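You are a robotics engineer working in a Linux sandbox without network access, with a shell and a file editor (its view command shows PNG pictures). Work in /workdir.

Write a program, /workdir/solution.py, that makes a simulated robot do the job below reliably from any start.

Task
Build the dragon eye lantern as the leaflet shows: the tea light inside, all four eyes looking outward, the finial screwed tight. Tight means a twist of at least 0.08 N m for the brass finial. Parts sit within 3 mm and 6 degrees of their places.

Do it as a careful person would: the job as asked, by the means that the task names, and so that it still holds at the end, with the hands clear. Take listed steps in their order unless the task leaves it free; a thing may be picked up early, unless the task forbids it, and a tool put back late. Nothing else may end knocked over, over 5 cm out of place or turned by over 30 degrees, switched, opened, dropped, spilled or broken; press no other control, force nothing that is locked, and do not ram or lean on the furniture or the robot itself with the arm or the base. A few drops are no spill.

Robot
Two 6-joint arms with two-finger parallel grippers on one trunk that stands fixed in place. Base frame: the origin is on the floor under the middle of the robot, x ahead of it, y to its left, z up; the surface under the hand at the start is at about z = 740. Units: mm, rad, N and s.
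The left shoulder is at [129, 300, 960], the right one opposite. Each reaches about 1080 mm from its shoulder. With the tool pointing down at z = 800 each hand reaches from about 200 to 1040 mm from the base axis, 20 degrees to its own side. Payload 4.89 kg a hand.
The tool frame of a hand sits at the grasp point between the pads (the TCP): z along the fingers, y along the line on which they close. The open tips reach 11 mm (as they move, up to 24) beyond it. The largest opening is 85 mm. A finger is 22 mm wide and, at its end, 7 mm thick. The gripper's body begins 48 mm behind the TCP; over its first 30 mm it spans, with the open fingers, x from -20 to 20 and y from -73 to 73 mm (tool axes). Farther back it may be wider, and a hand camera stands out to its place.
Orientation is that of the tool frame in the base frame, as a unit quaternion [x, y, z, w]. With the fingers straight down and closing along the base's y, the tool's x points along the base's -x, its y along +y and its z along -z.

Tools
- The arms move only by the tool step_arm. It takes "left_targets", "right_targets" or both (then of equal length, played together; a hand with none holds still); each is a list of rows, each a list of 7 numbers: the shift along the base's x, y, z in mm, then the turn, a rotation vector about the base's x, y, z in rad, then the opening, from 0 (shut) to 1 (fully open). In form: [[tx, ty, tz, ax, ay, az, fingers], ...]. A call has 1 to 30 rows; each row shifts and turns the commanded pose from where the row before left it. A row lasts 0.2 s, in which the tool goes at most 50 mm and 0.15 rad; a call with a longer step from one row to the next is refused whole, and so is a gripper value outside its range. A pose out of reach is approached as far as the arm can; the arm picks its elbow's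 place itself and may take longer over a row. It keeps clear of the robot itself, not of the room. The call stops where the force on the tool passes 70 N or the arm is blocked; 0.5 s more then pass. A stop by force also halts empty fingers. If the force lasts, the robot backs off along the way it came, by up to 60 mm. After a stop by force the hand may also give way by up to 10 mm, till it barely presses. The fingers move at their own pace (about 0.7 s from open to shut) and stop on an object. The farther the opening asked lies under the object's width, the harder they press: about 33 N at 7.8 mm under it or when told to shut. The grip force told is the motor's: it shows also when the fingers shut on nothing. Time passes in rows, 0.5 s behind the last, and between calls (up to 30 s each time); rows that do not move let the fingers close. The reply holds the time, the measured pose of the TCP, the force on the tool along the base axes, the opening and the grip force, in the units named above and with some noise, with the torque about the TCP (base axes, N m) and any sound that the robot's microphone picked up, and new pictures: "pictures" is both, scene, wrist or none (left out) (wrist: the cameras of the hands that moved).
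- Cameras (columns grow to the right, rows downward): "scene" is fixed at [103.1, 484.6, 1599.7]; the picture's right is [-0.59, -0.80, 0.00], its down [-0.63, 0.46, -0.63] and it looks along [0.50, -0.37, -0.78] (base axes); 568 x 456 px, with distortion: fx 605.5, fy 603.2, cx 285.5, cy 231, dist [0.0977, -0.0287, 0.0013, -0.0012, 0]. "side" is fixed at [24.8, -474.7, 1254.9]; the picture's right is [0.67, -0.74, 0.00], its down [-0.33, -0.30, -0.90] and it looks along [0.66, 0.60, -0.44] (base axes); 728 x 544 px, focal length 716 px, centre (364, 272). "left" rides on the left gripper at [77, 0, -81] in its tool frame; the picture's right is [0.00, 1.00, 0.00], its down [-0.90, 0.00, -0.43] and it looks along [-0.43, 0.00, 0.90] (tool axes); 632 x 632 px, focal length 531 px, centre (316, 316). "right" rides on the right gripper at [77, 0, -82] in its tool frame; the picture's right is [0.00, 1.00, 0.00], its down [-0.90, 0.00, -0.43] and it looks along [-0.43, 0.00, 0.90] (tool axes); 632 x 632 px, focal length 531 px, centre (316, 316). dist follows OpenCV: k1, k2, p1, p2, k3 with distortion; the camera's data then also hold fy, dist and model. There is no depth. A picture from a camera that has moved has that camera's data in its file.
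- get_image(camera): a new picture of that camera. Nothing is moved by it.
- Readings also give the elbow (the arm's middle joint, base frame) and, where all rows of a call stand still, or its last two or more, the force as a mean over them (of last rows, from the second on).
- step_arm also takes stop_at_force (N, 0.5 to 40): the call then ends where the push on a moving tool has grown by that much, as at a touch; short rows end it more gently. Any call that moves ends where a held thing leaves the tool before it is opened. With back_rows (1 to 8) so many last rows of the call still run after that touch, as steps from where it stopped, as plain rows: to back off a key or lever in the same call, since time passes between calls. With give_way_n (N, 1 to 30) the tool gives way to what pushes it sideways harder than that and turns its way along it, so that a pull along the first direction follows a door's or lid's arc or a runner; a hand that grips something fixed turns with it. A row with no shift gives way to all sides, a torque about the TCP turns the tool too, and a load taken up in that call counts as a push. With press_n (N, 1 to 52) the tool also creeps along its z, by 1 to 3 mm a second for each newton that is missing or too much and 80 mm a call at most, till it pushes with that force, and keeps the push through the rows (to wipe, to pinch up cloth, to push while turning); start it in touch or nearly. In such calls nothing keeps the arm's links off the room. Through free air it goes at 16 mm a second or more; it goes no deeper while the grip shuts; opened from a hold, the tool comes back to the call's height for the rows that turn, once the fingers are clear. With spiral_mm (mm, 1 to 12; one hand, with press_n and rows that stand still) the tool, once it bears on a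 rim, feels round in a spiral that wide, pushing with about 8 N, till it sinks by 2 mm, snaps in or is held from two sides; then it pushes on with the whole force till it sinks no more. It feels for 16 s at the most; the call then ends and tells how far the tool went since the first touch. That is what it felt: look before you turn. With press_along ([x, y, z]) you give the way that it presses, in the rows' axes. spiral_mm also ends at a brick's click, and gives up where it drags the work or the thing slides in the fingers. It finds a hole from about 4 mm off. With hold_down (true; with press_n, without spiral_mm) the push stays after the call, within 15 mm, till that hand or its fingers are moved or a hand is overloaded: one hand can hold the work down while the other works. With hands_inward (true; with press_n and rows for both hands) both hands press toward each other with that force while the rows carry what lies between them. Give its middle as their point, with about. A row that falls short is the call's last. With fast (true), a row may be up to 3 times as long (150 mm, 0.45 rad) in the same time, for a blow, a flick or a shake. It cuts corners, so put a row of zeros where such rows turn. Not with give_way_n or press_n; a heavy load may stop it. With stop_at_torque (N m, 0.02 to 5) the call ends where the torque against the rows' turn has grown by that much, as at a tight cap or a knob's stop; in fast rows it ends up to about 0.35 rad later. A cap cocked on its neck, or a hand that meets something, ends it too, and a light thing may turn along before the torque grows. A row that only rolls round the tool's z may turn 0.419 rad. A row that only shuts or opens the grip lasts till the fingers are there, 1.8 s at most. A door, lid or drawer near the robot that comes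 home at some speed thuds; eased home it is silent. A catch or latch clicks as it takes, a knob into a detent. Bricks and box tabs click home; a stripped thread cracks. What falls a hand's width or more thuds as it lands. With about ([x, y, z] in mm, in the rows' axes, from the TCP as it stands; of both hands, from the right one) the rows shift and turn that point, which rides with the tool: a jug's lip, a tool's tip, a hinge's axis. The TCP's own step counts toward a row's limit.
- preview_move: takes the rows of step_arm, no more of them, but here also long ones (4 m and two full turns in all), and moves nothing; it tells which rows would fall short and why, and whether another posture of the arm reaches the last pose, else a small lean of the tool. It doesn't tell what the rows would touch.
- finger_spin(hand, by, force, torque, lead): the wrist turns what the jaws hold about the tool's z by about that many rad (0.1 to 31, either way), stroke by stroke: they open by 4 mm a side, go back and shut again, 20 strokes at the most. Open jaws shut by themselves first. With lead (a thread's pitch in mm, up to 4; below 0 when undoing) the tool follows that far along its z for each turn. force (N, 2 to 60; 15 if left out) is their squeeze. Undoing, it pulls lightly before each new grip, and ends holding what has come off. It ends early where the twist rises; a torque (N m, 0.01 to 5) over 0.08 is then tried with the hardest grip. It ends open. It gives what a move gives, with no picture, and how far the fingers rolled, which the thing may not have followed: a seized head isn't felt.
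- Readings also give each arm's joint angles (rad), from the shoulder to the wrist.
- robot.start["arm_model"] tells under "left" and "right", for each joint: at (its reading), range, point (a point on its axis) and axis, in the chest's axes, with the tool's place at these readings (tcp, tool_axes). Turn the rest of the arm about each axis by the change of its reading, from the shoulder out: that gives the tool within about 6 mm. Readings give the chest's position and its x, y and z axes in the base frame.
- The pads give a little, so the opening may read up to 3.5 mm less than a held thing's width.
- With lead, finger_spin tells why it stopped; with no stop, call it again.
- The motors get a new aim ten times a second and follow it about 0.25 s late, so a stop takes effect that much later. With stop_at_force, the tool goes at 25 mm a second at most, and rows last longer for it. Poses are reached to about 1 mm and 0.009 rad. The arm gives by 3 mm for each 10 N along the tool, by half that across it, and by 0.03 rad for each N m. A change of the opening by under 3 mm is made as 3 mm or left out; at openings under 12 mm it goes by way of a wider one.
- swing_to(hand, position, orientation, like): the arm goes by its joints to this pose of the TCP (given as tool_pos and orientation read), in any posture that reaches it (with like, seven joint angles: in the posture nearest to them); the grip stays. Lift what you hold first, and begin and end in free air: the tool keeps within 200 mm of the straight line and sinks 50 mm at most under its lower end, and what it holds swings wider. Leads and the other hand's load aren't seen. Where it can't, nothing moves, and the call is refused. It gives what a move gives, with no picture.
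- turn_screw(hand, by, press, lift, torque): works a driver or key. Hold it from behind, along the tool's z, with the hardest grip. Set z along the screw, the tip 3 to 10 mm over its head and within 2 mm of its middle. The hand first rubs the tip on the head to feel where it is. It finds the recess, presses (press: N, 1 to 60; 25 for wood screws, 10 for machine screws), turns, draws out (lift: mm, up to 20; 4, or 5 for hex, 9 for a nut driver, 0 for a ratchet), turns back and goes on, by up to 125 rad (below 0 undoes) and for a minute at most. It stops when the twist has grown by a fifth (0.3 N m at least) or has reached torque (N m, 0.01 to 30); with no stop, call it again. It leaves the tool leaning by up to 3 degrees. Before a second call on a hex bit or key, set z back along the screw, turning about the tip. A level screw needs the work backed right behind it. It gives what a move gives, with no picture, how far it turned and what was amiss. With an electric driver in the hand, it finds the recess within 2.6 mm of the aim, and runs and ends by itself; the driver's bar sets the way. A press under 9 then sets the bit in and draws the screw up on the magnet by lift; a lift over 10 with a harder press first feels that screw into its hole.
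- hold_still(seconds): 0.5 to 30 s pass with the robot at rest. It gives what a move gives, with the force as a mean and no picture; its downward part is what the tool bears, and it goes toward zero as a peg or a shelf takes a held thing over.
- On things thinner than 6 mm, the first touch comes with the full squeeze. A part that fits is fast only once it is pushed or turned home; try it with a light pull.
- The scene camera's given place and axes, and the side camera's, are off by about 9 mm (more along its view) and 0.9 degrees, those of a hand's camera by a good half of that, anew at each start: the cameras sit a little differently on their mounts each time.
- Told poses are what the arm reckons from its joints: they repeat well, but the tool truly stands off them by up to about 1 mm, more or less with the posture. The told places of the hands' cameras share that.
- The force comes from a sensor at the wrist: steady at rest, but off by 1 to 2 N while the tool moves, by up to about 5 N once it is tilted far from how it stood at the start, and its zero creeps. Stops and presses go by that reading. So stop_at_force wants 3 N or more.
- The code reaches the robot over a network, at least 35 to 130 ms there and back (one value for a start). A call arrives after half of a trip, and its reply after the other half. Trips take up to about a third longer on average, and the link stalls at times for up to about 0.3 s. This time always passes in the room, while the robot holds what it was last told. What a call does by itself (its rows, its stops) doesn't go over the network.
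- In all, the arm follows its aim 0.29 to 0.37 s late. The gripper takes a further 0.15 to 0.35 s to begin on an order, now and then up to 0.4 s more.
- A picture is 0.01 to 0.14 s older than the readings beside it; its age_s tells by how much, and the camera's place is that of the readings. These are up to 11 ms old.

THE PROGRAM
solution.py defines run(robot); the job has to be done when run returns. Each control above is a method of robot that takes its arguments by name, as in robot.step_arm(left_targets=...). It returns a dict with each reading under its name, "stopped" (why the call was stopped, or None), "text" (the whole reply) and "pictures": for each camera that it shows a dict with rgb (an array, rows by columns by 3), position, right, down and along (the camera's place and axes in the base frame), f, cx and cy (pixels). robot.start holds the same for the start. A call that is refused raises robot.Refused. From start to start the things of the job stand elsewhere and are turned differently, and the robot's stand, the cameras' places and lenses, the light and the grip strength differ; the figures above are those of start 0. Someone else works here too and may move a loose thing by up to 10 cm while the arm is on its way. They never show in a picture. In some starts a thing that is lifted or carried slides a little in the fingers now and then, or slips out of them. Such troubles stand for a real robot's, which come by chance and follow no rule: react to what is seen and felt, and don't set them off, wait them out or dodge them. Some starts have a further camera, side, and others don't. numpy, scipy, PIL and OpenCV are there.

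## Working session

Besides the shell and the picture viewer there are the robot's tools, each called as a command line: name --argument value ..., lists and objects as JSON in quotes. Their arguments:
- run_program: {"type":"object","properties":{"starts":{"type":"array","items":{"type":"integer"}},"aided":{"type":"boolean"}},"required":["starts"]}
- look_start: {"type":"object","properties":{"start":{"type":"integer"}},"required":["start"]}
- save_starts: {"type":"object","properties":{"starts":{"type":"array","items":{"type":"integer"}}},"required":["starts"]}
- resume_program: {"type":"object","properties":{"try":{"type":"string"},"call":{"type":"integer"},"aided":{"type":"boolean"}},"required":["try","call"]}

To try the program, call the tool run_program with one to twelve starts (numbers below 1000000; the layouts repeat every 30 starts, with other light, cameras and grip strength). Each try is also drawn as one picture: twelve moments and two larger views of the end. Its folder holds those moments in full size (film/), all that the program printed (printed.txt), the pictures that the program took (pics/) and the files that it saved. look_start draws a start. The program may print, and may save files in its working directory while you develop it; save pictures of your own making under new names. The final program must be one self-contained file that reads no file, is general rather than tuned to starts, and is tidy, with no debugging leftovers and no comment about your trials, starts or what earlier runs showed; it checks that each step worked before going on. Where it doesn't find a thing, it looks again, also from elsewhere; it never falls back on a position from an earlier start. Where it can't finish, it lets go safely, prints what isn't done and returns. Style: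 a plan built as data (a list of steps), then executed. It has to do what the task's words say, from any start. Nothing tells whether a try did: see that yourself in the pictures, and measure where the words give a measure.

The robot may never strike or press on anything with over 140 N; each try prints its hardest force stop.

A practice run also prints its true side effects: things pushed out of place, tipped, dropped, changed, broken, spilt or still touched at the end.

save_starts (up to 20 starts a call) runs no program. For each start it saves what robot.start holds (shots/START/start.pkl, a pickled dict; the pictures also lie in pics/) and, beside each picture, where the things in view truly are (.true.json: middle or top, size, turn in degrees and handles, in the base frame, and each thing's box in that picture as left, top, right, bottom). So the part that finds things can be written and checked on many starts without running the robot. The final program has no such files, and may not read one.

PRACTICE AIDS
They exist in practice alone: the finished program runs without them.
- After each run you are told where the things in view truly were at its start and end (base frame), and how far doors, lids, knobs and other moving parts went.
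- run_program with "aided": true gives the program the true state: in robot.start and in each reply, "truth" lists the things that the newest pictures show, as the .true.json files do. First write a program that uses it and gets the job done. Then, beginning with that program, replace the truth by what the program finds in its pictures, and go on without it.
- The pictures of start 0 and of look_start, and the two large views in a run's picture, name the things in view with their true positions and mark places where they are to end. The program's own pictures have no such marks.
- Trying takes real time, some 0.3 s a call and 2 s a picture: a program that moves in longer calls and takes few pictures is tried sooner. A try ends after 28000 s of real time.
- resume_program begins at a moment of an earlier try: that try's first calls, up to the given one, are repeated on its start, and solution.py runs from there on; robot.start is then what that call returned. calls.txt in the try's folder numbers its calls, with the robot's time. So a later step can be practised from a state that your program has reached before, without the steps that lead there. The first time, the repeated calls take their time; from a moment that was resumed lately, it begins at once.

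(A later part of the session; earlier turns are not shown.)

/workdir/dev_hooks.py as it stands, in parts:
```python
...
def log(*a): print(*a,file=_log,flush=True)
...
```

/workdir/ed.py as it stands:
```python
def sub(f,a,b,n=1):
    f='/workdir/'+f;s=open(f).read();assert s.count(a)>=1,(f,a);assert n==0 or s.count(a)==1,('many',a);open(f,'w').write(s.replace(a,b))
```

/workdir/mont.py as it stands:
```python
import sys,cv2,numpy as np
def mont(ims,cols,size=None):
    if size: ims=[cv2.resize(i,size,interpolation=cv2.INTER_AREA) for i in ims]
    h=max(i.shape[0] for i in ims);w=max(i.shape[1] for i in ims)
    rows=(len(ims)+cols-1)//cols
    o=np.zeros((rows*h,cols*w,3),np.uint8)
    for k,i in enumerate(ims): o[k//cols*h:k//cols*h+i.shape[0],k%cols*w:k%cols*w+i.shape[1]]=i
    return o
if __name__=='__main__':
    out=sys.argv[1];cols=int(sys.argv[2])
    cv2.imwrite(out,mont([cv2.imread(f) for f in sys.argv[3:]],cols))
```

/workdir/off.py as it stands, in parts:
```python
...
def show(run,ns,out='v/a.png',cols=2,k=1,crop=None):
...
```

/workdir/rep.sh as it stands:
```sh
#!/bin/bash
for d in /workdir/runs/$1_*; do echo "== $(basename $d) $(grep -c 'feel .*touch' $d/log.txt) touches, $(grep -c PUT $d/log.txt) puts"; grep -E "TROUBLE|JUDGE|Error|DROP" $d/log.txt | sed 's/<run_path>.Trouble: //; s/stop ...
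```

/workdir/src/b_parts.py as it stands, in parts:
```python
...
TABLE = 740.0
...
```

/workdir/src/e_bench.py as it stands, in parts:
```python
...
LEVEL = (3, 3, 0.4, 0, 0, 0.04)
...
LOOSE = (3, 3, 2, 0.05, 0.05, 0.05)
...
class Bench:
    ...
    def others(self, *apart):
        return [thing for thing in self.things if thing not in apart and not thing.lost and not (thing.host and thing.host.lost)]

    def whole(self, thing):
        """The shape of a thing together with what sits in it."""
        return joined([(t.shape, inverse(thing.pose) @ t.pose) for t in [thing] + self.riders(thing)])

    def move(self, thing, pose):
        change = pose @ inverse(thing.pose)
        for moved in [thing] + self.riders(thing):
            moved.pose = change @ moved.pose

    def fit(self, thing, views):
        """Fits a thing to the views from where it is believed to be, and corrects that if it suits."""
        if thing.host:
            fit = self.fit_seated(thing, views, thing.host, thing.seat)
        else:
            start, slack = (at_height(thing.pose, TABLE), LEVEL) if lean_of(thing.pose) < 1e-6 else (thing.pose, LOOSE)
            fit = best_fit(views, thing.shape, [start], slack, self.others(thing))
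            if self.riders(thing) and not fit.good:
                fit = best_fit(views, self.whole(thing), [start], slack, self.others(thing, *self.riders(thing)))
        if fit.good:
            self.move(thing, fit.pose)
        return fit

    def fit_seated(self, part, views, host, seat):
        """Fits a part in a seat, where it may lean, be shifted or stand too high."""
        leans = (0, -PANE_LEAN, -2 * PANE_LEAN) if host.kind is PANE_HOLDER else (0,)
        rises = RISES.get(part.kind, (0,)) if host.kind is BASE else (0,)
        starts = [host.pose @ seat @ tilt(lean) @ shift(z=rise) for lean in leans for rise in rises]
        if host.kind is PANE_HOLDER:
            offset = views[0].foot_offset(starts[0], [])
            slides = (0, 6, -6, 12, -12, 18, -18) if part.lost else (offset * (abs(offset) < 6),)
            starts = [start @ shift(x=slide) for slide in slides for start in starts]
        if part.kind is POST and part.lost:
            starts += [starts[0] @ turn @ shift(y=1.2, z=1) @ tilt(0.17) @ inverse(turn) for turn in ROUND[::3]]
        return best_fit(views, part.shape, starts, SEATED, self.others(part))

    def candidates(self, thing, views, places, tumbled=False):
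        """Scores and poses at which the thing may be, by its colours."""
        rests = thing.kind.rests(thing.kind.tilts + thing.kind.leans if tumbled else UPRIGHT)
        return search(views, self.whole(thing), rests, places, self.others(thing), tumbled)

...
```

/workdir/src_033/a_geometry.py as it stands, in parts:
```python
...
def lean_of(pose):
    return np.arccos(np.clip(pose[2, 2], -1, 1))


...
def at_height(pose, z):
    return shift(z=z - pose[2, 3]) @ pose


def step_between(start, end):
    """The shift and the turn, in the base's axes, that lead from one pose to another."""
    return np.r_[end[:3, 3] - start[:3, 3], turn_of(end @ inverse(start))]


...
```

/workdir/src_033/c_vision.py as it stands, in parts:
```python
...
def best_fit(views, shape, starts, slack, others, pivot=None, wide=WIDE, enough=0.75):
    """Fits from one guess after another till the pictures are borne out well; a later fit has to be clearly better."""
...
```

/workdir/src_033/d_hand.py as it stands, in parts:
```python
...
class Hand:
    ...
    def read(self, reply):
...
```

run_program --starts '[48,49,50,51,52,53]' --aided true

```text
start 48: the program ran to its end; ended at 888 s after 453 calls; force stops 0; side effects: none; picture: runs/034_start48/film.png
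truly, at the start (base frame, mm): lantern base middle [585.0, 152.0, 754.0], turned 157.0 degrees; electric tea light middle [415.0, 147.0, 761.0], turned 169.0 degrees; grooved post middle [423.0, -41.0, 802.0], turned -66.0 degrees; eye pane middle [393.0, 296.0, 793.0], turned -88.0 degrees; grooved post middle [467.0, -22.0, 802.0], turned -66.0 degrees; eye pane middle [443.0, 298.0, 793.0], turned -88.0 degrees; grooved post middle [511.0, -2.0, 802.0], turned -66.0 degrees; eye pane middle [493.0, 300.0, 793.0], turned -88.0 degrees; grooved post middle [555.0, 17.0, 802.0], turned -66.0 degrees; eye pane middle [543.0, 302.0, 793.0], turned -88.0 degrees; lantern roof middle [402.0, -229.0, 772.0], turned -166.0 degrees; brass finial middle [596.0, 403.0, 755.0], turned -127.0 degrees; post holder middle [489.0, -12.0, 753.0], turned -66.0 degrees; pane holder middle [473.0, 299.0, 753.0], turned -88.0 degrees; leaflet middle [823.0, 128.0, 873.0], turned -77.0 degrees; spacer pillar middle [480.0, -365.0, 776.0], turned -90.0 degrees
truly, at the end (base frame, mm): lantern base middle [585.0, 152.0, 754.0], turned 157.0 degrees; grooved post middle [607.0, 97.0, 802.0], turned -113.0 degrees; eye pane middle [568.0, 110.0, 809.0], turned -23.0 degrees; grooved post middle [530.0, 130.0, 802.0], turned -114.0 degrees; eye pane middle [604.0, 194.0, 809.0], turned 157.0 degrees; grooved post middle [641.0, 174.0, 802.0], turned -114.0 degrees; eye pane middle [627.0, 134.0, 809.0], turned 66.0 degrees; grooved post middle [564.0, 207.0, 802.0], turned -23.0 degrees; eye pane middle [544.0, 170.0, 809.0], turned -114.0 degrees; lantern roof middle [659.0, -71.0, 772.0], turned -121.0 degrees; brass finial middle [596.0, 403.0, 755.0], turned -127.0 degrees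; post holder middle [489.0, -12.0, 753.0], turned -66.0 degrees; leaflet middle [823.0, 128.0, 873.0], turned -77.0 degrees; thick washer middle [428.0, -494.0, 759.0], turned -90.0 degrees; centring pin middle [480.0, -485.0, 768.0], turned -90.0 degrees; thick washer middle [428.0, -448.0, 759.0], turned -90.0 degrees
Trouble: the base is not where it should be.
Trouble: the post holder is not where it should be.
Trouble: the pane holder is not where it should be.
Trouble: the roof is not where it should be.
Trouble: the base is not where it should be.
Trouble: the base is nowhere to be seen.
Trouble: the base is nowhere to be seen.
Trouble: the base is nowhere to be seen.
Trouble: the base is nowhere to be seen.
Trouble: the base is nowhere to be seen.
Trouble: the base is nowhere to be seen.
Not done: roof, finial

start 49: the program ran to its end; ended at 1088 s after 511 calls; force stops 0; side effects: none; picture: runs/034_start49/film.png
truly, at the start (base frame, mm): lantern base middle [758.0, 149.0, 754.0], turned 63.0 degrees; electric tea light middle [831.0, -46.0, 761.0], turned 58.0 degrees; grooved post middle [613.0, 21.0, 802.0], turned -105.0 degrees; eye pane middle [565.0, 304.0, 793.0], turned -69.0 degrees; grooved post middle [659.0, 8.0, 802.0], turned -105.0 degrees; eye pane middle [612.0, 322.0, 793.0], turned -69.0 degrees; grooved post middle [705.0, -5.0, 802.0], turned -105.0 degrees; eye pane middle [658.0, 340.0, 793.0], turned -69.0 degrees; grooved post middle [752.0, -18.0, 802.0], turned -105.0 degrees; eye pane middle [705.0, 358.0, 793.0], turned -69.0 degrees; lantern roof middle [639.0, -228.0, 772.0], turned -168.0 degrees; brass finial middle [853.0, 322.0, 755.0], turned 171.0 degrees; post holder middle [682.0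, 1.0, 753.0], turned -105.0 degrees; pane holder middle [640.0, 333.0, 753.0], turned -69.0 degrees; nylon bush middle [628.0, -356.0, 761.0], turned -90.0 degrees; spacer pillar middle [680.0, -365.0, 776.0], turned -90.0 degrees
truly, at the end (base frame, mm): lantern base middle [758.0, 149.0, 754.0], turned 63.0 degrees; grooved post middle [776.0, 92.0, 802.0], turned -118.0 degrees; eye pane middle [737.0, 109.0, 809.0], turned -28.0 degrees; grooved post middle [701.0, 131.0, 802.0], turned -118.0 degrees; grooved post middle [815.0, 167.0, 802.0], turned -118.0 degrees; eye pane middle [799.0, 128.0, 809.0], turned 62.0 degrees; lantern roof middle [758.0, 149.0, 877.0], turned -118.0 degrees; brass finial middle [758.0, 149.0, 914.0], turned 161.0 degrees; post holder middle [682.0, 1.0, 753.0], turned -105.0 degrees; pane holder middle [640.0, 333.0, 753.0], turned -69.0 degrees; leaflet middle [1029.0, 11.0, 873.0], turned -78.0 degrees; thick washer middle [628.0, -494.0, 759.0], turned -90.0 degrees; thick washer middle [628.0, -448.0, 759.0], turned -90.0 degrees; nylon bush middle [628.0, -402.0, 761.0], turned -90.0 degrees
Trouble: the base is not where it should be.
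Trouble: the post holder is not where it should be.
Trouble: the pane holder is not where it should be.
Trouble: the roof is not where it should be.
Trouble: the base is not where it should be.
The lantern is built; the finial took a twist of 0.17 N m.

start 50: the program ran to its end; ended at 1674 s after 588 calls; force stops 0; side effects: none; picture: runs/034_start50/film.png
truly, at the start (base frame, mm): lantern base middle [718.0, 175.0, 754.0], turned -86.0 degrees; electric tea light middle [569.0, -194.0, 761.0], turned 12.0 degrees; grooved post middle [503.0, 62.0, 802.0], turned -94.0 degrees; eye pane middle [600.0, 341.0, 793.0], turned -96.0 degrees; grooved post middle [551.0, 59.0, 802.0], turned -94.0 degrees; eye pane middle [649.0, 336.0, 793.0], turned -96.0 degrees; grooved post middle [599.0, 55.0, 802.0], turned -94.0 degrees; eye pane middle [699.0, 331.0, 793.0], turned -96.0 degrees; grooved post middle [647.0, 52.0, 802.0], turned -94.0 degrees; eye pane middle [749.0, 326.0, 793.0], turned -96.0 degrees; lantern roof middle [568.0, -50.0, 772.0], turned -5.0 degrees; brass finial middle [609.0, 138.0, 755.0], turned -117.0 degrees; pane holder middle [680.0, 333.0, 753.0], turned -96.0 degrees; post holder middle [575.0, 57.0, 753.0], turned -94.0 degrees
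truly, at the end (base frame, mm): lantern base middle [718.0, 175.0, 754.0], turned -86.0 degrees; grooved post middle [763.0, 136.0, 802.0], turned -86.0 degrees; eye pane middle [720.0, 130.0, 809.0], turned 3.0 degrees; grooved post middle [674.0, 215.0, 802.0], turned -86.0 degrees; grooved post middle [679.0, 131.0, 802.0], turned -86.0 degrees; eye pane middle [673.0, 173.0, 809.0], turned -87.0 degrees; lantern roof middle [718.0, 176.0, 877.0], turned 3.0 degrees; brass finial middle [718.0, 176.0, 914.0], turned -121.0 degrees; leaflet middle [942.0, 204.0, 873.0], turned -102.0 degrees; pane holder middle [679.0, 333.0, 753.0], turned -96.0 degrees; post holder middle [576.0, 65.0, 753.0], turned -99.0 degrees; thick washer middle [578.0, -494.0, 759.0], turned -90.0 degrees; thick washer middle [578.0, -448.0, 759.0], turned -90.0 degrees; nylon bush middle [578.0, -402.0, 761.0], turned -90.0 degrees; nylon bush middle [578.0, -356.0, 761.0], turned -90.0 degrees; centring pin middle [630.0, -485.0, 768.0], turned -90.0 degrees
Trouble: the base is not where it should be.
Trouble: the arm stopped: stopped in row 7 (left hand): the force on the tool changed by as much as was asked; the commanded pose now lies on the row's line, as far along as the tool got.
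Trouble: the post is not where it should be.
Trouble: the post is nowhere to be seen.
Trouble: the post is nowhere to be seen.
Trouble: the post slipped out of the fingers.
Trouble: the post slipped out of the fingers.
Trouble: the base is not where it should be.
Trouble: the pane holder is not where it should be.
Trouble: the roof is not where it should be.
The lantern is built; the finial took a twist of 0.20 N m.

start 51: the program ran to its end; ended at 1275 s after 557 calls; force stops 0; side effects: none; picture: runs/034_start51/film.png
truly, at the start (base frame, mm): lantern base middle [543.0, 145.0, 754.0], turned 179.0 degrees; electric tea light middle [419.0, 136.0, 761.0], turned -47.0 degrees; grooved post middle [425.0, 43.0, 802.0], turned -90.0 degrees; eye pane middle [501.0, 296.0, 793.0], turned -68.0 degrees; grooved post middle [473.0, 43.0, 802.0], turned -90.0 degrees; eye pane middle [547.0, 315.0, 793.0], turned -68.0 degrees; grooved post middle [521.0, 43.0, 802.0], turned -90.0 degrees; eye pane middle [593.0, 334.0, 793.0], turned -68.0 degrees; grooved post middle [569.0, 43.0, 802.0], turned -90.0 degrees; eye pane middle [639.0, 353.0, 793.0], turned -68.0 degrees; lantern roof middle [482.0, -69.0, 772.0], turned 19.0 degrees; brass finial middle [400.0, 479.0, 755.0], turned 136.0 degrees; post holder middle [497.0, 43.0, 753.0], turned -90.0 degrees; pane holder middle [575.0, 327.0, 753.0], turned -68.0 degrees; leaflet middle [885.0, 52.0, 873.0], turned -81.0 degrees; spacer pillar middle [530.0, -315.0, 776.0], turned -90.0 degrees
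truly, at the end (base frame, mm): lantern base middle [543.0, 145.0, 754.0], turned 179.0 degrees; eye pane middle [542.0, 99.0, 809.0], turned -1.0 degrees; grooved post middle [502.0, 188.0, 802.0], turned -92.0 degrees; grooved post middle [500.0, 104.0, 802.0], turned -92.0 degrees; eye pane middle [497.0, 146.0, 809.0], turned -91.0 degrees; grooved post middle [584.0, 102.0, 802.0], turned -91.0 degrees; lantern roof middle [543.0, 145.0, 876.0], turned 88.0 degrees; brass finial middle [543.0, 145.0, 914.0], turned 94.0 degrees; post holder middle [497.0, 43.0, 753.0], turned -90.0 degrees; pane holder middle [575.0, 327.0, 753.0], turned -67.0 degrees; thick washer middle [478.0, -444.0, 759.0], turned -90.0 degrees; thick washer middle [478.0, -398.0, 759.0], turned -90.0 degrees; centring pin middle [530.0, -435.0, 768.0], turned -90.0 degrees; nylon bush middle [478.0, -352.0, 761.0], turned -90.0 degrees; spacer pillar middle [530.0, -375.0, 776.0], turned -90.0 degrees; bridge bar middle [425.0, -620.0, 744.0], turned -88.0 degrees
Trouble: the base is not where it should be.
Trouble: the post is not where it should be.
Trouble: the post is nowhere to be seen.
Trouble: the post is not where it should be.
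Trouble: the post is not where it should be.
Trouble: the pane holder is not where it should be.
Trouble: the base is not where it should be.
Trouble: the roof is not where it should be.
The lantern is built; the finial took a twist of 0.19 N m.

start 52: the program ran to its end; ended at 1069 s after 468 calls; force stops 0; side effects: none; picture: runs/034_start52/film.png
truly, at the start (base frame, mm): lantern base middle [561.0, 130.0, 754.0], turned -106.0 degrees; electric tea light middle [514.0, -23.0, 761.0], turned 128.0 degrees; grooved post middle [593.0, -17.0, 802.0], turned -82.0 degrees; eye pane middle [558.0, 313.0, 793.0], turned -79.0 degrees; grooved post middle [640.0, -11.0, 802.0], turned -82.0 degrees; eye pane middle [607.0, 322.0, 793.0], turned -79.0 degrees; grooved post middle [688.0, -5.0, 802.0], turned -82.0 degrees; eye pane middle [656.0, 332.0, 793.0], turned -79.0 degrees; grooved post middle [735.0, 2.0, 802.0], turned -82.0 degrees; eye pane middle [705.0, 342.0, 793.0], turned -79.0 degrees; lantern roof middle [638.0, -182.0, 772.0], turned 96.0 degrees; brass finial middle [774.0, 171.0, 755.0], turned -61.0 degrees; pane holder middle [637.0, 328.0, 753.0], turned -79.0 degrees; post holder middle [664.0, -8.0, 753.0], turned -82.0 degrees
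truly, at the end (base frame, mm): lantern base middle [561.0, 130.0, 754.0], turned -106.0 degrees; grooved post middle [613.0, 159.0, 802.0], turned -106.0 degrees; eye pane middle [548.0, 86.0, 809.0], turned -16.0 degrees; grooved post middle [532.0, 182.0, 802.0], turned -106.0 degrees; grooved post middle [590.0, 78.0, 802.0], turned -106.0 degrees; eye pane middle [605.0, 117.0, 809.0], turned 74.0 degrees; grooved post middle [509.0, 101.0, 802.0], turned -106.0 degrees; lantern roof middle [561.0, 130.0, 877.0], turned 73.0 degrees; brass finial middle [561.0, 130.0, 914.0], turned -36.0 degrees; post holder middle [664.0, -8.0, 753.0], turned -82.0 degrees; pane holder middle [629.0, 326.0, 753.0], turned -75.0 degrees; thick washer middle [528.0, -494.0, 759.0], turned -90.0 degrees; thick washer middle [528.0, -448.0, 759.0], turned -90.0 degrees; nylon bush middle [528.0, -402.0, 761.0], turned -90.0 degrees; centring pin middle [580.0, -485.0, 768.0], turned -90.0 degrees; spacer pillar middle [580.0, -425.0, 776.0], turned -90.0 degrees
Trouble: the base is not where it should be.
Trouble: the post holder is not where it should be.
Trouble: the base is not where it should be.
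Trouble: the pane holder is not where it should be.
Trouble: the pane is not where it should be.
Trouble: the pane is not where it should be.
Trouble: the pane cannot be fitted as it is held.
Trouble: the roof is not where it should be.
The lantern is built; the finial took a twist of 0.18 N m.

start 53: the program ran to its end; ended at 862 s after 417 calls; force stops 0; side effects: none; picture: runs/034_start53/film.png
truly, at the start (base frame, mm): lantern base middle [702.0, 233.0, 754.0], turned -82.0 degrees; electric tea light middle [590.0, -81.0, 761.0], turned 156.0 degrees; grooved post middle [507.0, 109.0, 802.0], turned -92.0 degrees; eye pane middle [619.0, 369.0, 793.0], turned -78.0 degrees; grooved post middle [555.0, 107.0, 802.0], turned -92.0 degrees; eye pane middle [668.0, 380.0, 793.0], turned -78.0 degrees; grooved post middle [603.0, 105.0, 802.0], turned -92.0 degrees; eye pane middle [717.0, 390.0, 793.0], turned -78.0 degrees; grooved post middle [651.0, 103.0, 802.0], turned -92.0 degrees; eye pane middle [766.0, 400.0, 793.0], turned -78.0 degrees; lantern roof middle [715.0, -32.0, 772.0], turned 40.0 degrees; brass finial middle [530.0, 402.0, 755.0], turned 2.0 degrees; pane holder middle [698.0, 386.0, 753.0], turned -78.0 degrees; post holder middle [579.0, 106.0, 753.0], turned -92.0 degrees; spacer pillar middle [630.0, -265.0, 776.0], turned -90.0 degrees; nylon bush middle [578.0, -256.0, 761.0], turned -90.0 degrees
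truly, at the end (base frame, mm): lantern base middle [702.0, 233.0, 754.0], turned -82.0 degrees; grooved post middle [737.0, 281.0, 802.0], turned -82.0 degrees; eye pane middle [695.0, 278.0, 809.0], turned -172.0 degrees; grooved post middle [654.0, 268.0, 802.0], turned -81.0 degrees; eye pane middle [708.0, 188.0, 809.0], turned 8.0 degrees; grooved post middle [749.0, 197.0, 802.0], turned -82.0 degrees; eye pane middle [657.0, 226.0, 809.0], turned -82.0 degrees; grooved post middle [666.0, 185.0, 802.0], turned -82.0 degrees; eye pane middle [747.0, 239.0, 809.0], turned 98.0 degrees; lantern roof middle [541.0, 240.0, 772.0], turned 83.0 degrees; brass finial middle [530.0, 402.0, 755.0], turned 2.0 degrees; post holder middle [579.0, 106.0, 753.0], turned -92.0 degrees; pane holder middle [696.0, 386.0, 753.0], turned -78.0 degrees; leaflet middle [925.0, 125.0, 873.0], turned -89.0 degrees; bridge bar middle [525.0, -570.0, 744.0], turned -88.0 degrees; thick washer middle [578.0, -394.0, 759.0], turned -90.0 degrees
Trouble: the post holder is not where it should be.
Trouble: the base is not where it should be.
Trouble: the pane holder is not where it should be.
Trouble: the roof is not where it should be.
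Trouble: the base is not where it should be.
Trouble: the base is nowhere to be seen.
Trouble: the base is nowhere to be seen.
Trouble: the base is nowhere to be seen.
Trouble: the base is nowhere to be seen.
Trouble: the base is nowhere to be seen.
Trouble: the base is nowhere to be seen.
Not done: roof, finial
```

```bash
cd /workdir && ./rep.sh 034 20 | cut -c1-170
```

```text
== 034_start48 10 touches, 11 puts
      1 DROP (moved) base n=1 by [-37.14 -33.48   0.  ] [ 0.    0.   14.88]
      1 TROUBLE the base is not where it should be n890 e0.28 t0.28 c0.28 BAD
      1 DROP (moved) post holder n=3 by [-11.93  -1.25   0.  ] [0.   0.   9.29]
      1 TROUBLE the post holder is not where it should be n883 e0.32 t0.32 c0.85 BAD
      1 DROP (moved) pane holder n=7 by [-2.92 24.83  0.  ] [  0.     0.   -12.71]
      1 TROUBLE the pane holder is not where it should be n953 e0.32 t0.31 c0.61 BAD
      1 DROP (moved) roof n=9 by [7.27 9.54 0.  ] [ 0.   0.  -3.3]
      1 TROUBLE the roof is not where it should be n437 e0.38 t0.39 c0.92 BAD
      1 DROP (moved) base n=9 by [-13.72 -20.9    0.  ] [0.   0.   6.31]
      1 TROUBLE the base is not where it should be n732 e0.32 t0.31 c0.31 BAD
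      6 TROUBLE the base is nowhere to be seen n732 e0.32 t0.31 c0.31 BAD
      1 JUDGE light 1.1/0/0, post 0.3/-0/0, post 0.3/-1/0, post 1.0/-1/0, post 1.3/0/0, pane 1.3/0/0, pane 2.1/0/0, pane 1.5/-1/1, pane 0.8/-1/0, roof 257.1/-8/0, inial 2
== 034_start49 12 touches, 13 puts
      1 DROP (moved) base n=0 by [-74.67  -7.02   0.  ] [ 0.    0.   14.74]
      1 TROUBLE the base is not where it should be n839 e0.20 t0.20 c0.36 BAD
      1 DROP (moved) post holder n=1 by [-1.27 11.93  0.  ] [ 0.    0.   14.22]
      1 TROUBLE the post holder is not where it should be n949 e0.39 t0.32 c0.57 BAD
      1 DROP (moved) pane holder n=8 by [ 72.66 -18.59   0.  ] [ 0.    0.   -2.14]
      1 TROUBLE the pane holder is not where it should be n666 e0.20 t0.21 c0.31 BAD
      1 DROP (moved) roof n=9 by [-12.68 -73.92   0.  ] [0.   0.   2.04]
      1 TROUBLE the roof is not where it should be n519 e0.23 t0.24 c0.32 BAD
      1 DROP (moved) base n=10 by [  9.79 -23.     0.  ] [ 0.    0.   16.38]
      1 TROUBLE the base is not where it should be n629 e0.20 t0.20 c0.62 BAD
      1 JUDGE light 0.5/0/0, post 0.6/-1/0, post 0.6/-1/0, post 0.6/-1/0, post 0.6/-1/0, pane 1.1/-1/0, pane 2.0/-1/0, pane 1.8/-1/0, pane 1.1/-1/0, roof 0.5/-1/0, inial 
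== 034_start50 13 touches, 13 puts
      1 DROP (moved) base n=0 by [-1.66 24.94  0.  ] [0.   0.   5.94]
      1 TROUBLE the base is not where it should be n820 e0.27 t0.26 c0.75 BAD
      1 DROP (moved) post holder n=1 by [ 1.34 11.92  0.  ] [ 0.    0.   -5.39]
      1 TROUBLE the arm stopped: row 7 : the force on the tool changed by as much as was asked; the commanded pose now lies on the row's line, as far along as the tool go
      1 TROUBLE the post is not where it should be n212 e0.40 t0.39 c0.78 BAD
      1 TROUBLE the post is nowhere to be seen n677 e0.58 t0.42 c0.83
      1 TROUBLE the post is nowhere to be seen n456 e0.24 t0.32 c0.88 BAD
      1 TROUBLE the post slipped out of the fingers n259 e0.60 t0.55 c0.91
      1 TROUBLE the post slipped out of the fingers n286 e0.56 t0.52 c0.96
      1 DROP (moved) base n=5 by [ 17.85 -17.5    0.  ] [ 0.    0.   -3.69]
      1 TROUBLE the base is not where it should be n1243 e0.28 t0.26 c0.50 BAD
      1 DROP (moved) pane holder n=7 by [-74.59   7.84   0.  ] [ 0.    0.   -3.16]
      1 TROUBLE the pane holder is not where it should be n921 e0.26 t0.26 c0.48 BAD
      1 DROP (moved) roof n=9 by [10.92 -4.97  0.  ] [  0.     0.   -14.45]
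      1 TROUBLE the roof is not where it should be n458 e0.22 t0.21 c0.87 BAD
      1 JUDGE light 0.5/0/0, post 0.2/0/0, post 1.0/-1/0, post 1.3/0/0, post 0.8/0/0, pane 2.2/-1/0, pane 1.4/-1/0, pane 1.9/-1/0, pane 1.4/-1/0, roof 1.1/-1/0, inial 1.4
== 034_start51 13 touches, 13 puts
      1 DROP (moved) base n=1 by [ 8.88 23.37  0.  ] [ 0.    0.   -1.68]
      1 TROUBLE the base is not where it should be n904 e0.26 t0.27 c0.29 BAD
      1 DROP (moved) post holder n=2 by [11.25  4.18  0.  ] [0.   0.   1.59]
      1 TROUBLE the post is not where it should be n179 e0.41 t0.42 c0.97 BAD
      1 TROUBLE the post is nowhere to be seen n378 e0.14 t0.17 c0.84 BAD
      1 TROUBLE the post is not where it should be n178 e0.39 t0.39 c0.97 BAD
      1 TROUBLE the post is not where it should be n179 e0.36 t0.35 c0.87 BAD
      1 DROP (moved) pane holder n=5 by [  7.68 -23.79   0.  ] [  0.    0.  -15.3]
      1 TROUBLE the pane holder is not where it should be n858 e0.19 t0.17 c0.51 BAD
      1 DROP (moved) base n=8 by [49.44 -7.44  0.  ] [0.   0.   0.24]
      1 TROUBLE the base is not where it should be n1247 e0.19 t0.19 c0.24 BAD
      1 DROP (moved) roof n=9 by [ 22.36 -71.59   0.  ] [ 0.    0.   16.24]
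      1 TROUBLE the roof is not where it should be n463 e0.12 t0.13 c0.34 BAD
      1 JUDGE light 1.1/-0/0, post 0.4/-1/0, post 0.4/-1/0, post 0.4/-1/0, post 0.4/0/0, pane 1.8/0/0, pane 1.5/0/0, pane 1.8/0/0, pane 2.2/0/0, roof 0.5/-1/0, inial 1.0/
== 034_start52 11 touches, 15 puts
      1 DROP (moved) base n=2 by [-19.79 -45.92   0.  ] [ 0.    0.   12.04]
      1 TROUBLE the base is not where it should be n634 e0.17 t0.17 c0.22 BAD
      1 DROP (moved) post holder n=4 by [23.54  8.4   0.  ] [ 0.    0.   -5.68]
      1 TROUBLE the post holder is not where it should be n481 e0.21 t0.22 c0.78 BAD
      1 DROP (moved) base n=7 by [10.19  6.33  0.  ] [ 0.    0.   14.27]
      1 TROUBLE the base is not where it should be n1182 e0.26 t0.26 c0.59 BAD
      1 DROP (moved) pane holder n=8 by [ 29.61 -40.29   0.  ] [0.   0.   3.06]
      1 TROUBLE the pane holder is not where it should be n670 e0.13 t0.14 c0.30 BAD
      1 TROUBLE the pane is not where it should be n171 e0.62 t0.42 c0.26 BAD
      1 TROUBLE the pane is not where it should be n167 e0.44 t0.34 c0.44 BAD
      1 TROUBLE the pane cannot be fitted as it is held n150 e0.52 t0.55 c0.71
      1 DROP (moved) roof n=9 by [-19.79 -15.27   0.  ] [ 0.    0.   16.12]
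      1 TROUBLE the roof is not where it should be n452 e0.19 t0.19 c0.70 BAD
      1 JUDGE light 0.5/0/0, post 0.2/0/0, post 0.2/0/0, post 0.2/0/0, post 0.2/0/0, pane 1.7/0/0, pane 1.5/0/0, pane 1.7/0/0, pane 1.7/-1/0, roof 0.5/-1/0, inial 1.0/0/0
== 034_start53 10 touches, 11 puts
      1 DROP (moved) post holder n=3 by [-96.01  27.97   0.  ] [0.   0.   4.88]
      1 TROUBLE the post holder is not where it should be n689 e0.25 t0.24 c0.30 BAD
      1 DROP (moved) base n=4 by [-92.67 -37.58   0.  ] [  0.     0.   -11.14]
      1 TROUBLE the base is not where it should be n951 e0.21 t0.21 c0.18 BAD
      1 DROP (moved) pane holder n=6 by [ 16.   -19.21   0.  ] [0.   0.   3.09]
      1 TROUBLE the pane holder is not where it should be n1046 e0.24 t0.25 c0.35 BAD
      1 DROP (moved) roof n=9 by [  2.87 -49.92   0.  ] [  0.     0.   -10.45]
      1 TROUBLE the roof is not where it should be n454 e0.22 t0.22 c0.44 BAD
      1 DROP (moved) base n=9 by [25.    0.46  0.  ] [0.  0.  1.7]
      1 TROUBLE the base is not where it should be n804 e0.27 t0.29 c0.47 BAD
      6 TROUBLE the base is nowhere to be seen n804 e0.27 t0.29 c0.47 BAD
      1 JUDGE light 0.5/0/0, post 0.9/0/0, post 0.9/1/0, post 0.5/0/0, post 0.6/0/0, pane 1.5/0/0, pane 1.2/0/0, pane 1.5/0/0, pane 1.2/0/0, roof 192.1/-15/0, inial 288.3
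```

```bash
cd /workdir && grep -n -A32 "moved) base n=9" runs/034_start48/log.txt | grep -v unseen | cut -c1-190; grep -n -A22 "moved) base n=9" runs/034_start53/log.txt | grep -v unseen | cut -c1-190
```

```text
352:DROP (moved) base n=9 by [-13.72 -20.9    0.  ] [0.   0.   6.31]
353-== call 290 t=563.2 cpu=87
354-PUT
355-  look 76 call 292 t=571.2 at [603.55 122.82 931.57] rot [  0.08  -0.02 -17.1 ]
356-    load n522 e0.76 t0.73 c0.99 [-0.51  0.12  0.04] [0.11 0.24 0.09] held [ 0.95 -0.01 60.89] rot [-0.02  0.29 -0.04]
357-    fit base n732 e0.32 t0.31 c0.31 BAD [0.1  0.38 0.12] [0.   0.   0.14]
358-TROUBLE the base is not where it should be n732 e0.32 t0.31 c0.31 BAD
359-FIND base
360-  look 77 call 295 t=582.1 at [497.38 132.98 994.07] rot [ 0.07 -0.15  0.08]
361-  look 78 call 297 t=585.6 at [ 583.26  162.77 1029.8 ] rot [-14.97  22.4   67.73]
362-  look 79 call 299 t=590.9 at [ 583.91  102.02 1030.24] rot [ 15.27  22.29 -67.35]
363-    seated base False None
364-    candidates base ['0.07 [703. 123. 740.] 0', '0.06 [696. 125. 740.] 0', '0.05 [730. 143. 740.] 0', '0.03 [733. 128. 740.] 0']
365-    spot base False n732 e0.32 t0.31 c0.31 BAD [572.06 132.43 739.88] rot [ 0.    0.   73.09]
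366-  look 80 call 301 t=596.2 at [ 448.63  399.51 1080.84] rot [-0.07  0.09  0.02]
367-  look 81 call 303 t=598.9 at [ 679.98  399.31 1080.88] rot [-0.22  0.06 -0.18]
368-  look 82 call 305 t=601.8 at [ 678.97  129.19 1080.85] rot [ 0.11 -0.22 -0.18]
369-  look 83 call 307 t=604.7 at [ 639.26 -110.72 1080.86] rot [ 0.27  0.07 -0.05]
370-  look 84 call 309 t=607.1 at [ 449.62 -131.03 1080.41] rot [ 0.24 -0.11 -0.02]
371-  look 85 call 311 t=610.0 at [ 448.85  129.49 1080.65] rot [ 0.23  0.01 -0.01]
372-    candidates base ['0.89 [588. 153. 740.] 0', '0.01 [769. 231. 740.] 0', '0.01 [991. 504. 740.] 0', '0.00 [810.  75. 740.] 0']
373-  look 86 call 313 t=617.3 at [513.93 152.6  994.92] rot [-0.13  0.03  0.01]
374-  look 87 call 315 t=620.8 at [ 599.22  184.02 1029.66] rot [-15.13  22.35  67.54]
375-  look 88 call 317 t=625.9 at [ 599.16  121.87 1029.61] rot [ 15.2   22.19 -67.27]
376-    seated base False None
377-    candidates base ['0.06 [738. 151. 740.] 0', '0.05 [738. 161. 740.] 0', '0.05 [740. 163. 740.] 0', '0.05 [724. 142. 740.] 0']
378-    spot base False n732 e0.32 t0.31 c0.31 BAD [572.06 132.43 739.88] rot [ 0.    0.   73.09]
379-TROUBLE the base is nowhere to be seen n732 e0.32 t0.31 c0.31 BAD
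380-FIND base
381-  look 89 call 320 t=631.8 at [497.25 133.44 994.93] rot [ 0.17 -0.13 -0.21]
382-  look 90 call 322 t=635.3 at [ 583.25  163.08 1030.22] rot [-15.05  22.09  67.75]
383-  look 91 call 324 t=640.4 at [ 583.36  102.04 1029.76] rot [ 15.48  22.1  -67.34]
384-    seated base False None
360:DROP (moved) base n=9 by [25.    0.46  0.  ] [0.  0.  1.7]
361-== call 290 t=611.6 cpu=131
362-PUT
363-  look 76 call 292 t=618.7 at [759.23 240.22 934.74] rot [0.23 0.53 9.75]
364-    load n490 e0.73 t0.74 c0.99 [-0.06 -0.02  0.02] [ 0.02  0.04 -0.02] held [ 0.21 -0.28 64.7 ] rot [ 0.   -0.12  0.1 ]
365-    fit base n804 e0.27 t0.29 c0.47 BAD [-0.49  3.89 -0.08] [ 0.    0.   -0.38]
366-TROUBLE the base is not where it should be n804 e0.27 t0.29 c0.47 BAD
367-FIND base
368-  look 77 call 295 t=629.3 at [652.02 234.   993.91] rot [ 0.04 -0.13  0.11]
369-  look 78 call 297 t=632.8 at [ 736.64  265.09 1029.02] rot [-15.24  22.02  67.33]
370-  look 79 call 299 t=637.9 at [ 738.8   203.59 1029.31] rot [ 14.92  22.06 -67.38]
371-    seated base False None
372-    candidates base ['0.08 [849. 236. 740.] 0', '0.08 [848. 234. 740.] 0', '0.07 [846. 231. 740.] 0', '0.04 [846. 224. 740.] 0']
373-    spot base False n804 e0.27 t0.29 c0.47 BAD [726.06 233.36 740.02] rot [0.   0.   9.99]
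374-  look 80 call 301 t=642.9 at [ 449.7   400.13 1079.59] rot [ 0.25 -0.12  0.06]
375-  look 81 call 303 t=645.6 at [ 679.56  399.86 1079.75] rot [ 0.06 -0.09 -0.02]
376-  look 82 call 305 t=648.5 at [ 679.33  130.29 1079.52] rot [ 0.08 -0.07 -0.02]
377-  look 83 call 307 t=651.4 at [ 639.38 -109.59 1079.77] rot [ 0.24 -0.1   0.05]
378-  look 84 call 309 t=654.0 at [ 449.84 -129.36 1079.74] rot [-0.01 -0.01  0.04]
379-  look 85 call 311 t=656.9 at [ 449.95  130.07 1079.35] rot [ 0.11 -0.01 -0.07]
380-    candidates base ['0.01 [1019.  554.  740.] 0', '0.01 [899.  67. 740.] 0', '0.01 [896. 234. 740.] 0', '0.01 [1007.  548.  740.] 0']
381-TROUBLE the base is nowhere to be seen n804 e0.27 t0.29 c0.47 BAD
382-FIND base
```

```bash
cd /workdir && grep -n -A40 "moved) post holder" runs/034_start50/log.txt | grep -v unseen | sed 's/  */ /g' | cut -c1-170; echo; grep -n -A14 "moved) post holder" runs/034_start51/log.txt | grep -v unseen | sed 's/  */ /g'| cut -c1-170; python - <<'EOF'
exec(open('off.py').read())
show('runs/034_start48',[77,78,85],cols=3)
EOF
```

```text
80:DROP (moved) post holder n=1 by [ 1.34 11.92 0. ] [ 0. 0. -5.39]
81-== call 59 t=150.1 cpu=70
82-PICK post [505.33 82.77 751.95] rot [ 0.26 -0.09 80.18] grip [ 0. 0. 88.41] rot [0. 0. 0.]
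83- look 21 call 61 t=153.6 at [505.89 82.5 892.88] rot [ 0.18 0.08 -9.83]
84- fit post holder n752 e0.42 t0.42 c0.59 [-1.24 -4.74 -0.12] [ 0. 0. -1.02]
85- fit post n177 e0.51 t0.54 c0.61 [-0.07 0.12 -0.01] [ 0.19 -0.25 -0.13]
86- feel 6N to 840.4 call 63 t=158.9 p=[504.4 79.1 875. ] F=[-0.1 0.3 0.1] M=[-0.06 -0.01 0. ] w=31.6 gf=0.2 stop=row 7 : touch []
87-TROUBLE the arm stopped: stopped in row 7 (left hand): the force on the tool changed by as much as was asked; the commanded pose now lies on the row's line, as far alo
88-== call 64 t=160.2 cpu=72
89-PICK post [504. 79.48 751.97] rot [-0.01 -0.34 79.01] grip [ 0. 0. 88.41] rot [0. 0. 0.]
90- look 22 call 66 t=161.8 at [504.51 79.28 892.76] rot [ 0.39 -0.37 -10.83]
91- fit post holder n900 e0.44 t0.41 c0.74 [-1.07 -4.46 0.01] [0. 0. 0.39]
92- fit post n212 e0.40 t0.39 c0.78 BAD [-0.1 -0.63 0.09] [0.03 0.31 0.13]
93-TROUBLE the post is not where it should be n212 e0.40 t0.39 c0.78 BAD
94-FIND post
95- look 23 call 69 t=167.2 at [428.93 74.51 994.55] rot [-0.54 0.27 -0.2 ]
96- look 24 call 71 t=170.8 at [ 515.57 107.21 1029.68] rot [-15.25 22. 67.55]
97- look 25 call 73 t=175.9 at [ 513.3 42.78 1029.69] rot [ 14.94 22.61 -67.59]
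98- seated post False None
99- candidates post ['0.89 [345. 137. 740.] 0', '0.87 [350. 139. 740.] 0', '0.57 [369. 131. 740.] 0', '0.53 [344. 206. 740.] 0']
100- candidates post ['1.03 [427. 159. 724.] 67', '0.97 [415. 129. 762.] 72', '0.96 [423. 76. 729.] 25', '0.94 [421. 233. 746.] 60']
101- candidates post ['1.16 [324. 135. 789.] 39', '1.15 [412. 225. 780.] 87', '1.03 [310. 165. 771.] 58', '1.00 [368. 132. 785.] 4']
102- candidates post ['1.43 [331. 129. 796.] 29', '1.21 [338. 132. 809.] 28', '1.19 [338. 133. 813.] 32', '1.13 [373. 128. 808.] 8']
103- candidates post ['1.39 [381. 61. 859.] 15', '1.38 [377. 49. 853.] 24', '1.38 [336. 103. 846.] 32', '1.35 [379. 53. 859.] 8']
104- spot post False n782 e0.30 t0.36 c0.96 BAD [502.84 74.53 751.98] rot [-0.01 -0.34 79.41]
105- look 26 call 75 t=209.8 at [ 449.72 400.68 1079.94] rot [-0.06 0.35 -0.13]
106- look 27 call 77 t=212.5 at [ 680.26 401.15 1079.76] rot [-0.28 0.04 -0.22]
107- look 28 call 79 t=215.4 at [ 679.91 130.67 1079.91] rot [ 0.03 0.07 -0.16]
108- look 29 call 81 t=218.4 at [ 640.05 -109.46 1079.74] rot [-0.08 -0.1 -0.14]
109- look 30 call 83 t=220.9 at [ 449.94 -129.5 1080.15] rot [-0.24 0.19 -0.07]
110- look 31 call 85 t=223.8 at [ 449.41 130.28 1079.81] rot [-0.18 0. -0.16]
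111- candidates post ['1.05 [ 426. -100. 744.] 33', '1.04 [ 426. -102. 744.] 34', '1.00 [425. 278. 749.] 66', '0.99 [425. -18. 751.] 102']
112- look 32 call 87 t=250.5 at [344.07 -74.57 994.47] rot [ 0.27 -0.04 -0.14]
113- look 33 call 89 t=254.1 at [ 430.37 -42.07 1029.63] rot [-14.98 22.09 67.61]
114- look 34 call 91 t=259.2 at [ 428.08 -105.74 1029.43] rot [ 14.91 22.11 -67.58]
115- seated post False None
116- candidates post ['0.79 [370. -21. 740.] 0', '0.78 [371. -20. 740.] 0', '0.78 [370. -20. 740.] 0', '0.75 [358. -5. 740.] 0']
117- candidates post ['1.59 [240. 52. 719.] 27', '1.49 [242. 41. 726.] 35', '1.42 [247. 70. 743.] 26', '1.41 [248. 41. 736.] 30']
118- candidates post ['1.45 [529. 96. 760.] 28', '1.41 [522. 88. 774.] 27', '1.35 [268. 32. 783.] 24', '1.33 [302. 90. 789.] 34']
119- candidates post ['1.46 [316. 77. 814.] 32', '1.42 [314. 76. 815.] 32', '1.36 [306. 75. 814.] 32', '1.27 [274. 65. 805.] 34']
120- candidates post ['1.43 [314. 60. 845.] 32', '1.40 [295. 57. 845.] 36', '1.32 [314. 61. 845.] 33', '1.30 [295. 45. 842.] 29']

104:DROP (moved) post holder n=2 by [11.25 4.18 0. ] [0. 0. 1.59]
105-== call 83 t=187.8 cpu=70
106-PICK post [484.57 47.51 751.75] rot [-0.09 0. 91.57] grip [ 0. 0. 88.41] rot [0. 0. 0.]
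107- look 26 call 85 t=191.0 at [483.6 47.71 892.29] rot [-0.03 -0.25 1.55]
108- fit post holder n364 e0.60 t0.53 c0.84 [-0.06 -4.33 0.06] [ 0. 0. -1.54]
109- fit post n179 e0.41 t0.42 c0.97 BAD [-0.14 -0.12 -0.02] [-0.22 -0.5 0.08]
110-TROUBLE the post is not where it should be n179 e0.41 t0.42 c0.97 BAD
111-FIND post
112- look 27 call 88 t=195.1 at [410.52 44.41 995.12] rot [ 0.04 0.03 -0. ]
113- look 28 call 90 t=198.6 at [ 495.28 74.57 1030.44] rot [-14.91 22.27 67.46]
114- look 29 call 92 t=203.6 at [ 495.45 14. 1030.38] rot [ 15.05 21.88 -67.85]
115- seated post False None
116- candidates post ['0.68 [328. 116. 740.] 0', '0.68 [328. 117. 740.] 0', '0.67 [329. 115. 740.] 0', '0.00 [438. -34. 740.] 0']
117- candidates post ['1.20 [315. 141. 731.] 33', '1.15 [326. 143. 731.] 29', '1.14 [324. 114. 730.] 11', '1.11 [327. 115. 729.] 9']
118- candidates post ['1.52 [330. 105. 759.] 63', '1.46 [332. 215. 751.] 32', '1.12 [303. 194. 750.] 31', '1.12 [303. 195. 750.] 32']
```

View /workdir/v/a.png

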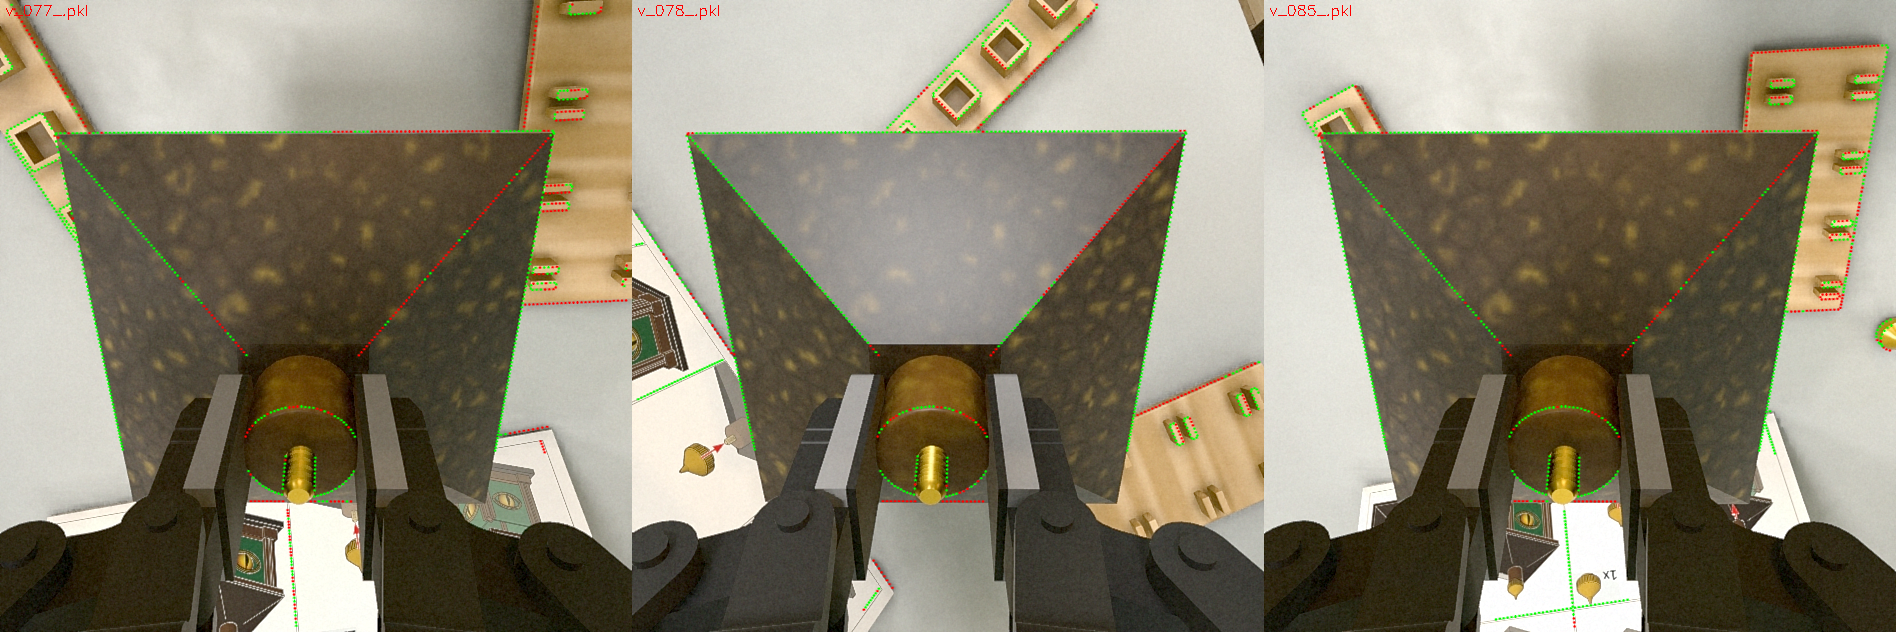

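```bash
cd /workdir && python - <<'EOF'
import re,glob,collections,numpy as np
S=collections.defaultdict(list)
for f in glob.glob('runs/030_*/log.txt')+glob.glob('runs/027_*/log.txt')+glob.glob('runs/033_start4[2-7]/log.txt'):
    ctx=''
    for l in open(f):
        if l.startswith(('PICK','PUT','FIND')): ctx=l.split()[0]
        m=re.match(r'\s+fit ([a-z ]+) n(\d+) e([\d.]+) t([\d.]+) c([\d.]+)( BAD| unseen)?',l)
        if m and ctx and not m[6]: S[m[1],ctx].append([float(m[3]),float(m[4]),float(m[5])])
for k,v in sorted(S.items()):
    v=np.array(v);print(k,len(v),'e',np.percentile(v[:,0],[0,1,5,25,50]).round(2),'t',np.percentile(v[:,1],[0,1,5,25,50]).round(2))
EOF
```

```text
('base', 'PUT') 1160 e [0.48 0.66 0.75 0.83 0.88] t [0.5  0.65 0.75 0.84 0.89]
('finial', 'FIND') 5 e [0.8  0.8  0.81 0.83 0.83] t [0.82 0.82 0.82 0.83 0.84]
('finial', 'PICK') 73 e [0.59 0.64 0.71 0.87 0.92] t [0.59 0.63 0.71 0.88 0.92]
('finial', 'PUT') 30 e [0.73 0.74 0.79 0.85 0.87] t [0.74 0.74 0.76 0.81 0.86]
('pane', 'FIND') 1 e [0.83 0.83 0.83 0.83 0.83] t [0.84 0.84 0.84 0.84 0.84]
('pane', 'PICK') 124 e [0.42 0.5  0.57 0.7  0.78] t [0.54 0.56 0.62 0.74 0.8 ]
('pane', 'PUT') 119 e [0.48 0.55 0.61 0.71 0.78] t [0.48 0.52 0.64 0.74 0.85]
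('pane holder', 'PICK') 120 e [0.53 0.61 0.67 0.72 0.78] t [0.55 0.61 0.67 0.73 0.78]
('pane holder', 'PUT') 6 e [0.77 0.77 0.78 0.82 0.85] t [0.73 0.73 0.75 0.82 0.85]
('post', 'FIND') 11 e [0.5  0.51 0.57 0.67 0.67] t [0.4  0.42 0.48 0.6  0.62]
('post', 'PICK') 131 e [0.47 0.58 0.74 0.83 0.88] t [0.49 0.51 0.58 0.78 0.84]
('post', 'PUT') 874 e [0.47 0.64 0.73 0.84 0.9 ] t [0.49 0.66 0.73 0.84 0.89]
('post holder', 'PICK') 118 e [0.78 0.78 0.82 0.88 0.92] t [0.75 0.77 0.81 0.88 0.92]
('post holder', 'PUT') 1 e [0.99 0.99 0.99 0.99 0.99] t [0.99 0.99 0.99 0.99 0.99]
('roof', 'FIND') 3 e [0.65 0.65 0.66 0.71 0.77] t [0.64 0.64 0.66 0.72 0.79]
('roof', 'PICK') 68 e [0.71 0.72 0.74 0.82 0.86] t [0.66 0.71 0.75 0.81 0.87]
('roof', 'PUT') 217 e [0.62 0.64 0.69 0.74 0.78] t [0.63 0.65 0.68 0.74 0.78]
('tea light', 'FIND') 6 e [0.84 0.84 0.84 0.87 0.92] t [0.82 0.82 0.82 0.85 0.93]
('tea light', 'PICK') 74 e [0.56 0.56 0.64 0.91 0.94] t [0.54 0.54 0.64 0.9  0.94]
('tea light', 'PUT') 30 e [0.67 0.68 0.71 0.92 0.96] t [0.66 0.67 0.73 0.91 0.96]
```

```bash
cd /workdir && cat > e1.py <<'EOF'
from ed import sub
sub('src/e_bench.py','''        if thing.host:
            fit = self.fit_seated(thing, views, thing.host, thing.seat)
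        else:
            start, slack = (at_height(thing.pose, TABLE), LEVEL) if lean_of(thing.pose) < 1e-6 else (thing.pose, LOOSE)
            fit = best_fit(views, thing.shape, [start], slack, self.others(thing))
            if self.riders(thing) and not fit.good:
                fit = best_fit(views, self.whole(thing), [start], slack, self.others(thing, *self.riders(thing)))
        if fit.good:
            self.move(thing, fit.pose)
        return fit
''','''        if thing.host:
            fit = self.fit_seated(thing, views, thing.host, thing.seat)
        elif lean_of(thing.pose) < 1e-6:
            fit = self.fit_standing(thing, views)
        else:
            fit = best_fit(views, thing.shape, [thing.pose], LOOSE, self.others(thing))
        if fit.good:
            self.move(thing, fit.pose)
        return fit

    def fit_standing(self, thing, views):
        """Fits a thing that stands on the table; if that is not convincing, it may have been shifted a little."""
        start, riders = at_height(thing.pose, TABLE), self.riders(thing)
        fit = best_fit(views, thing.shape, [start], LEVEL, self.others(thing))
        if riders and not fit.good:
            fit = best_fit(views, self.whole(thing), [start], LEVEL, self.others(thing, *riders))
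        if fit.seen and fit.edges < 0.68:
            starts = [pose for _, pose in self.candidates(thing, views, [thing.middle * (1, 1, 0)])[:3]]
            shifted = best_fit(views, self.whole(thing), starts, LEVEL, self.others(thing, *riders))
            if shifted.good and shifted.edges > fit.edges + 0.15:
                like = min(thing.kind.likes, key=lambda like: np.linalg.norm(step_between(start, shifted.pose @ like)))
                fit = dataclasses.replace(shifted, pose=shifted.pose @ like)
        return fit
''')
sub('src/e_bench.py','rests, places, self.others(thing), tumbled)','rests, places, self.others(thing, *self.riders(thing)), tumbled)')
EOF
grep -n "likes" src/*.py | cut -c1-200
```

```text
src/b_parts.py:135:    likes: the turns that leave it looking the same; tilts: the ways it can lie; leans: the ways it can rest against
src/b_parts.py:140:    likes: list
src/b_parts.py:155:            if not any(np.allclose((pose @ like)[:3, :3], known[:3, :3], atol=1e-3) for like in self.likes for known in poses):
src/f_job.py:212:        for like, margin in itertools.product(part.kind.likes, (8, 4)):
src/f_job.py:223:        for (index, goal), like in itertools.product(enumerate(goals), part.kind.likes):
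```

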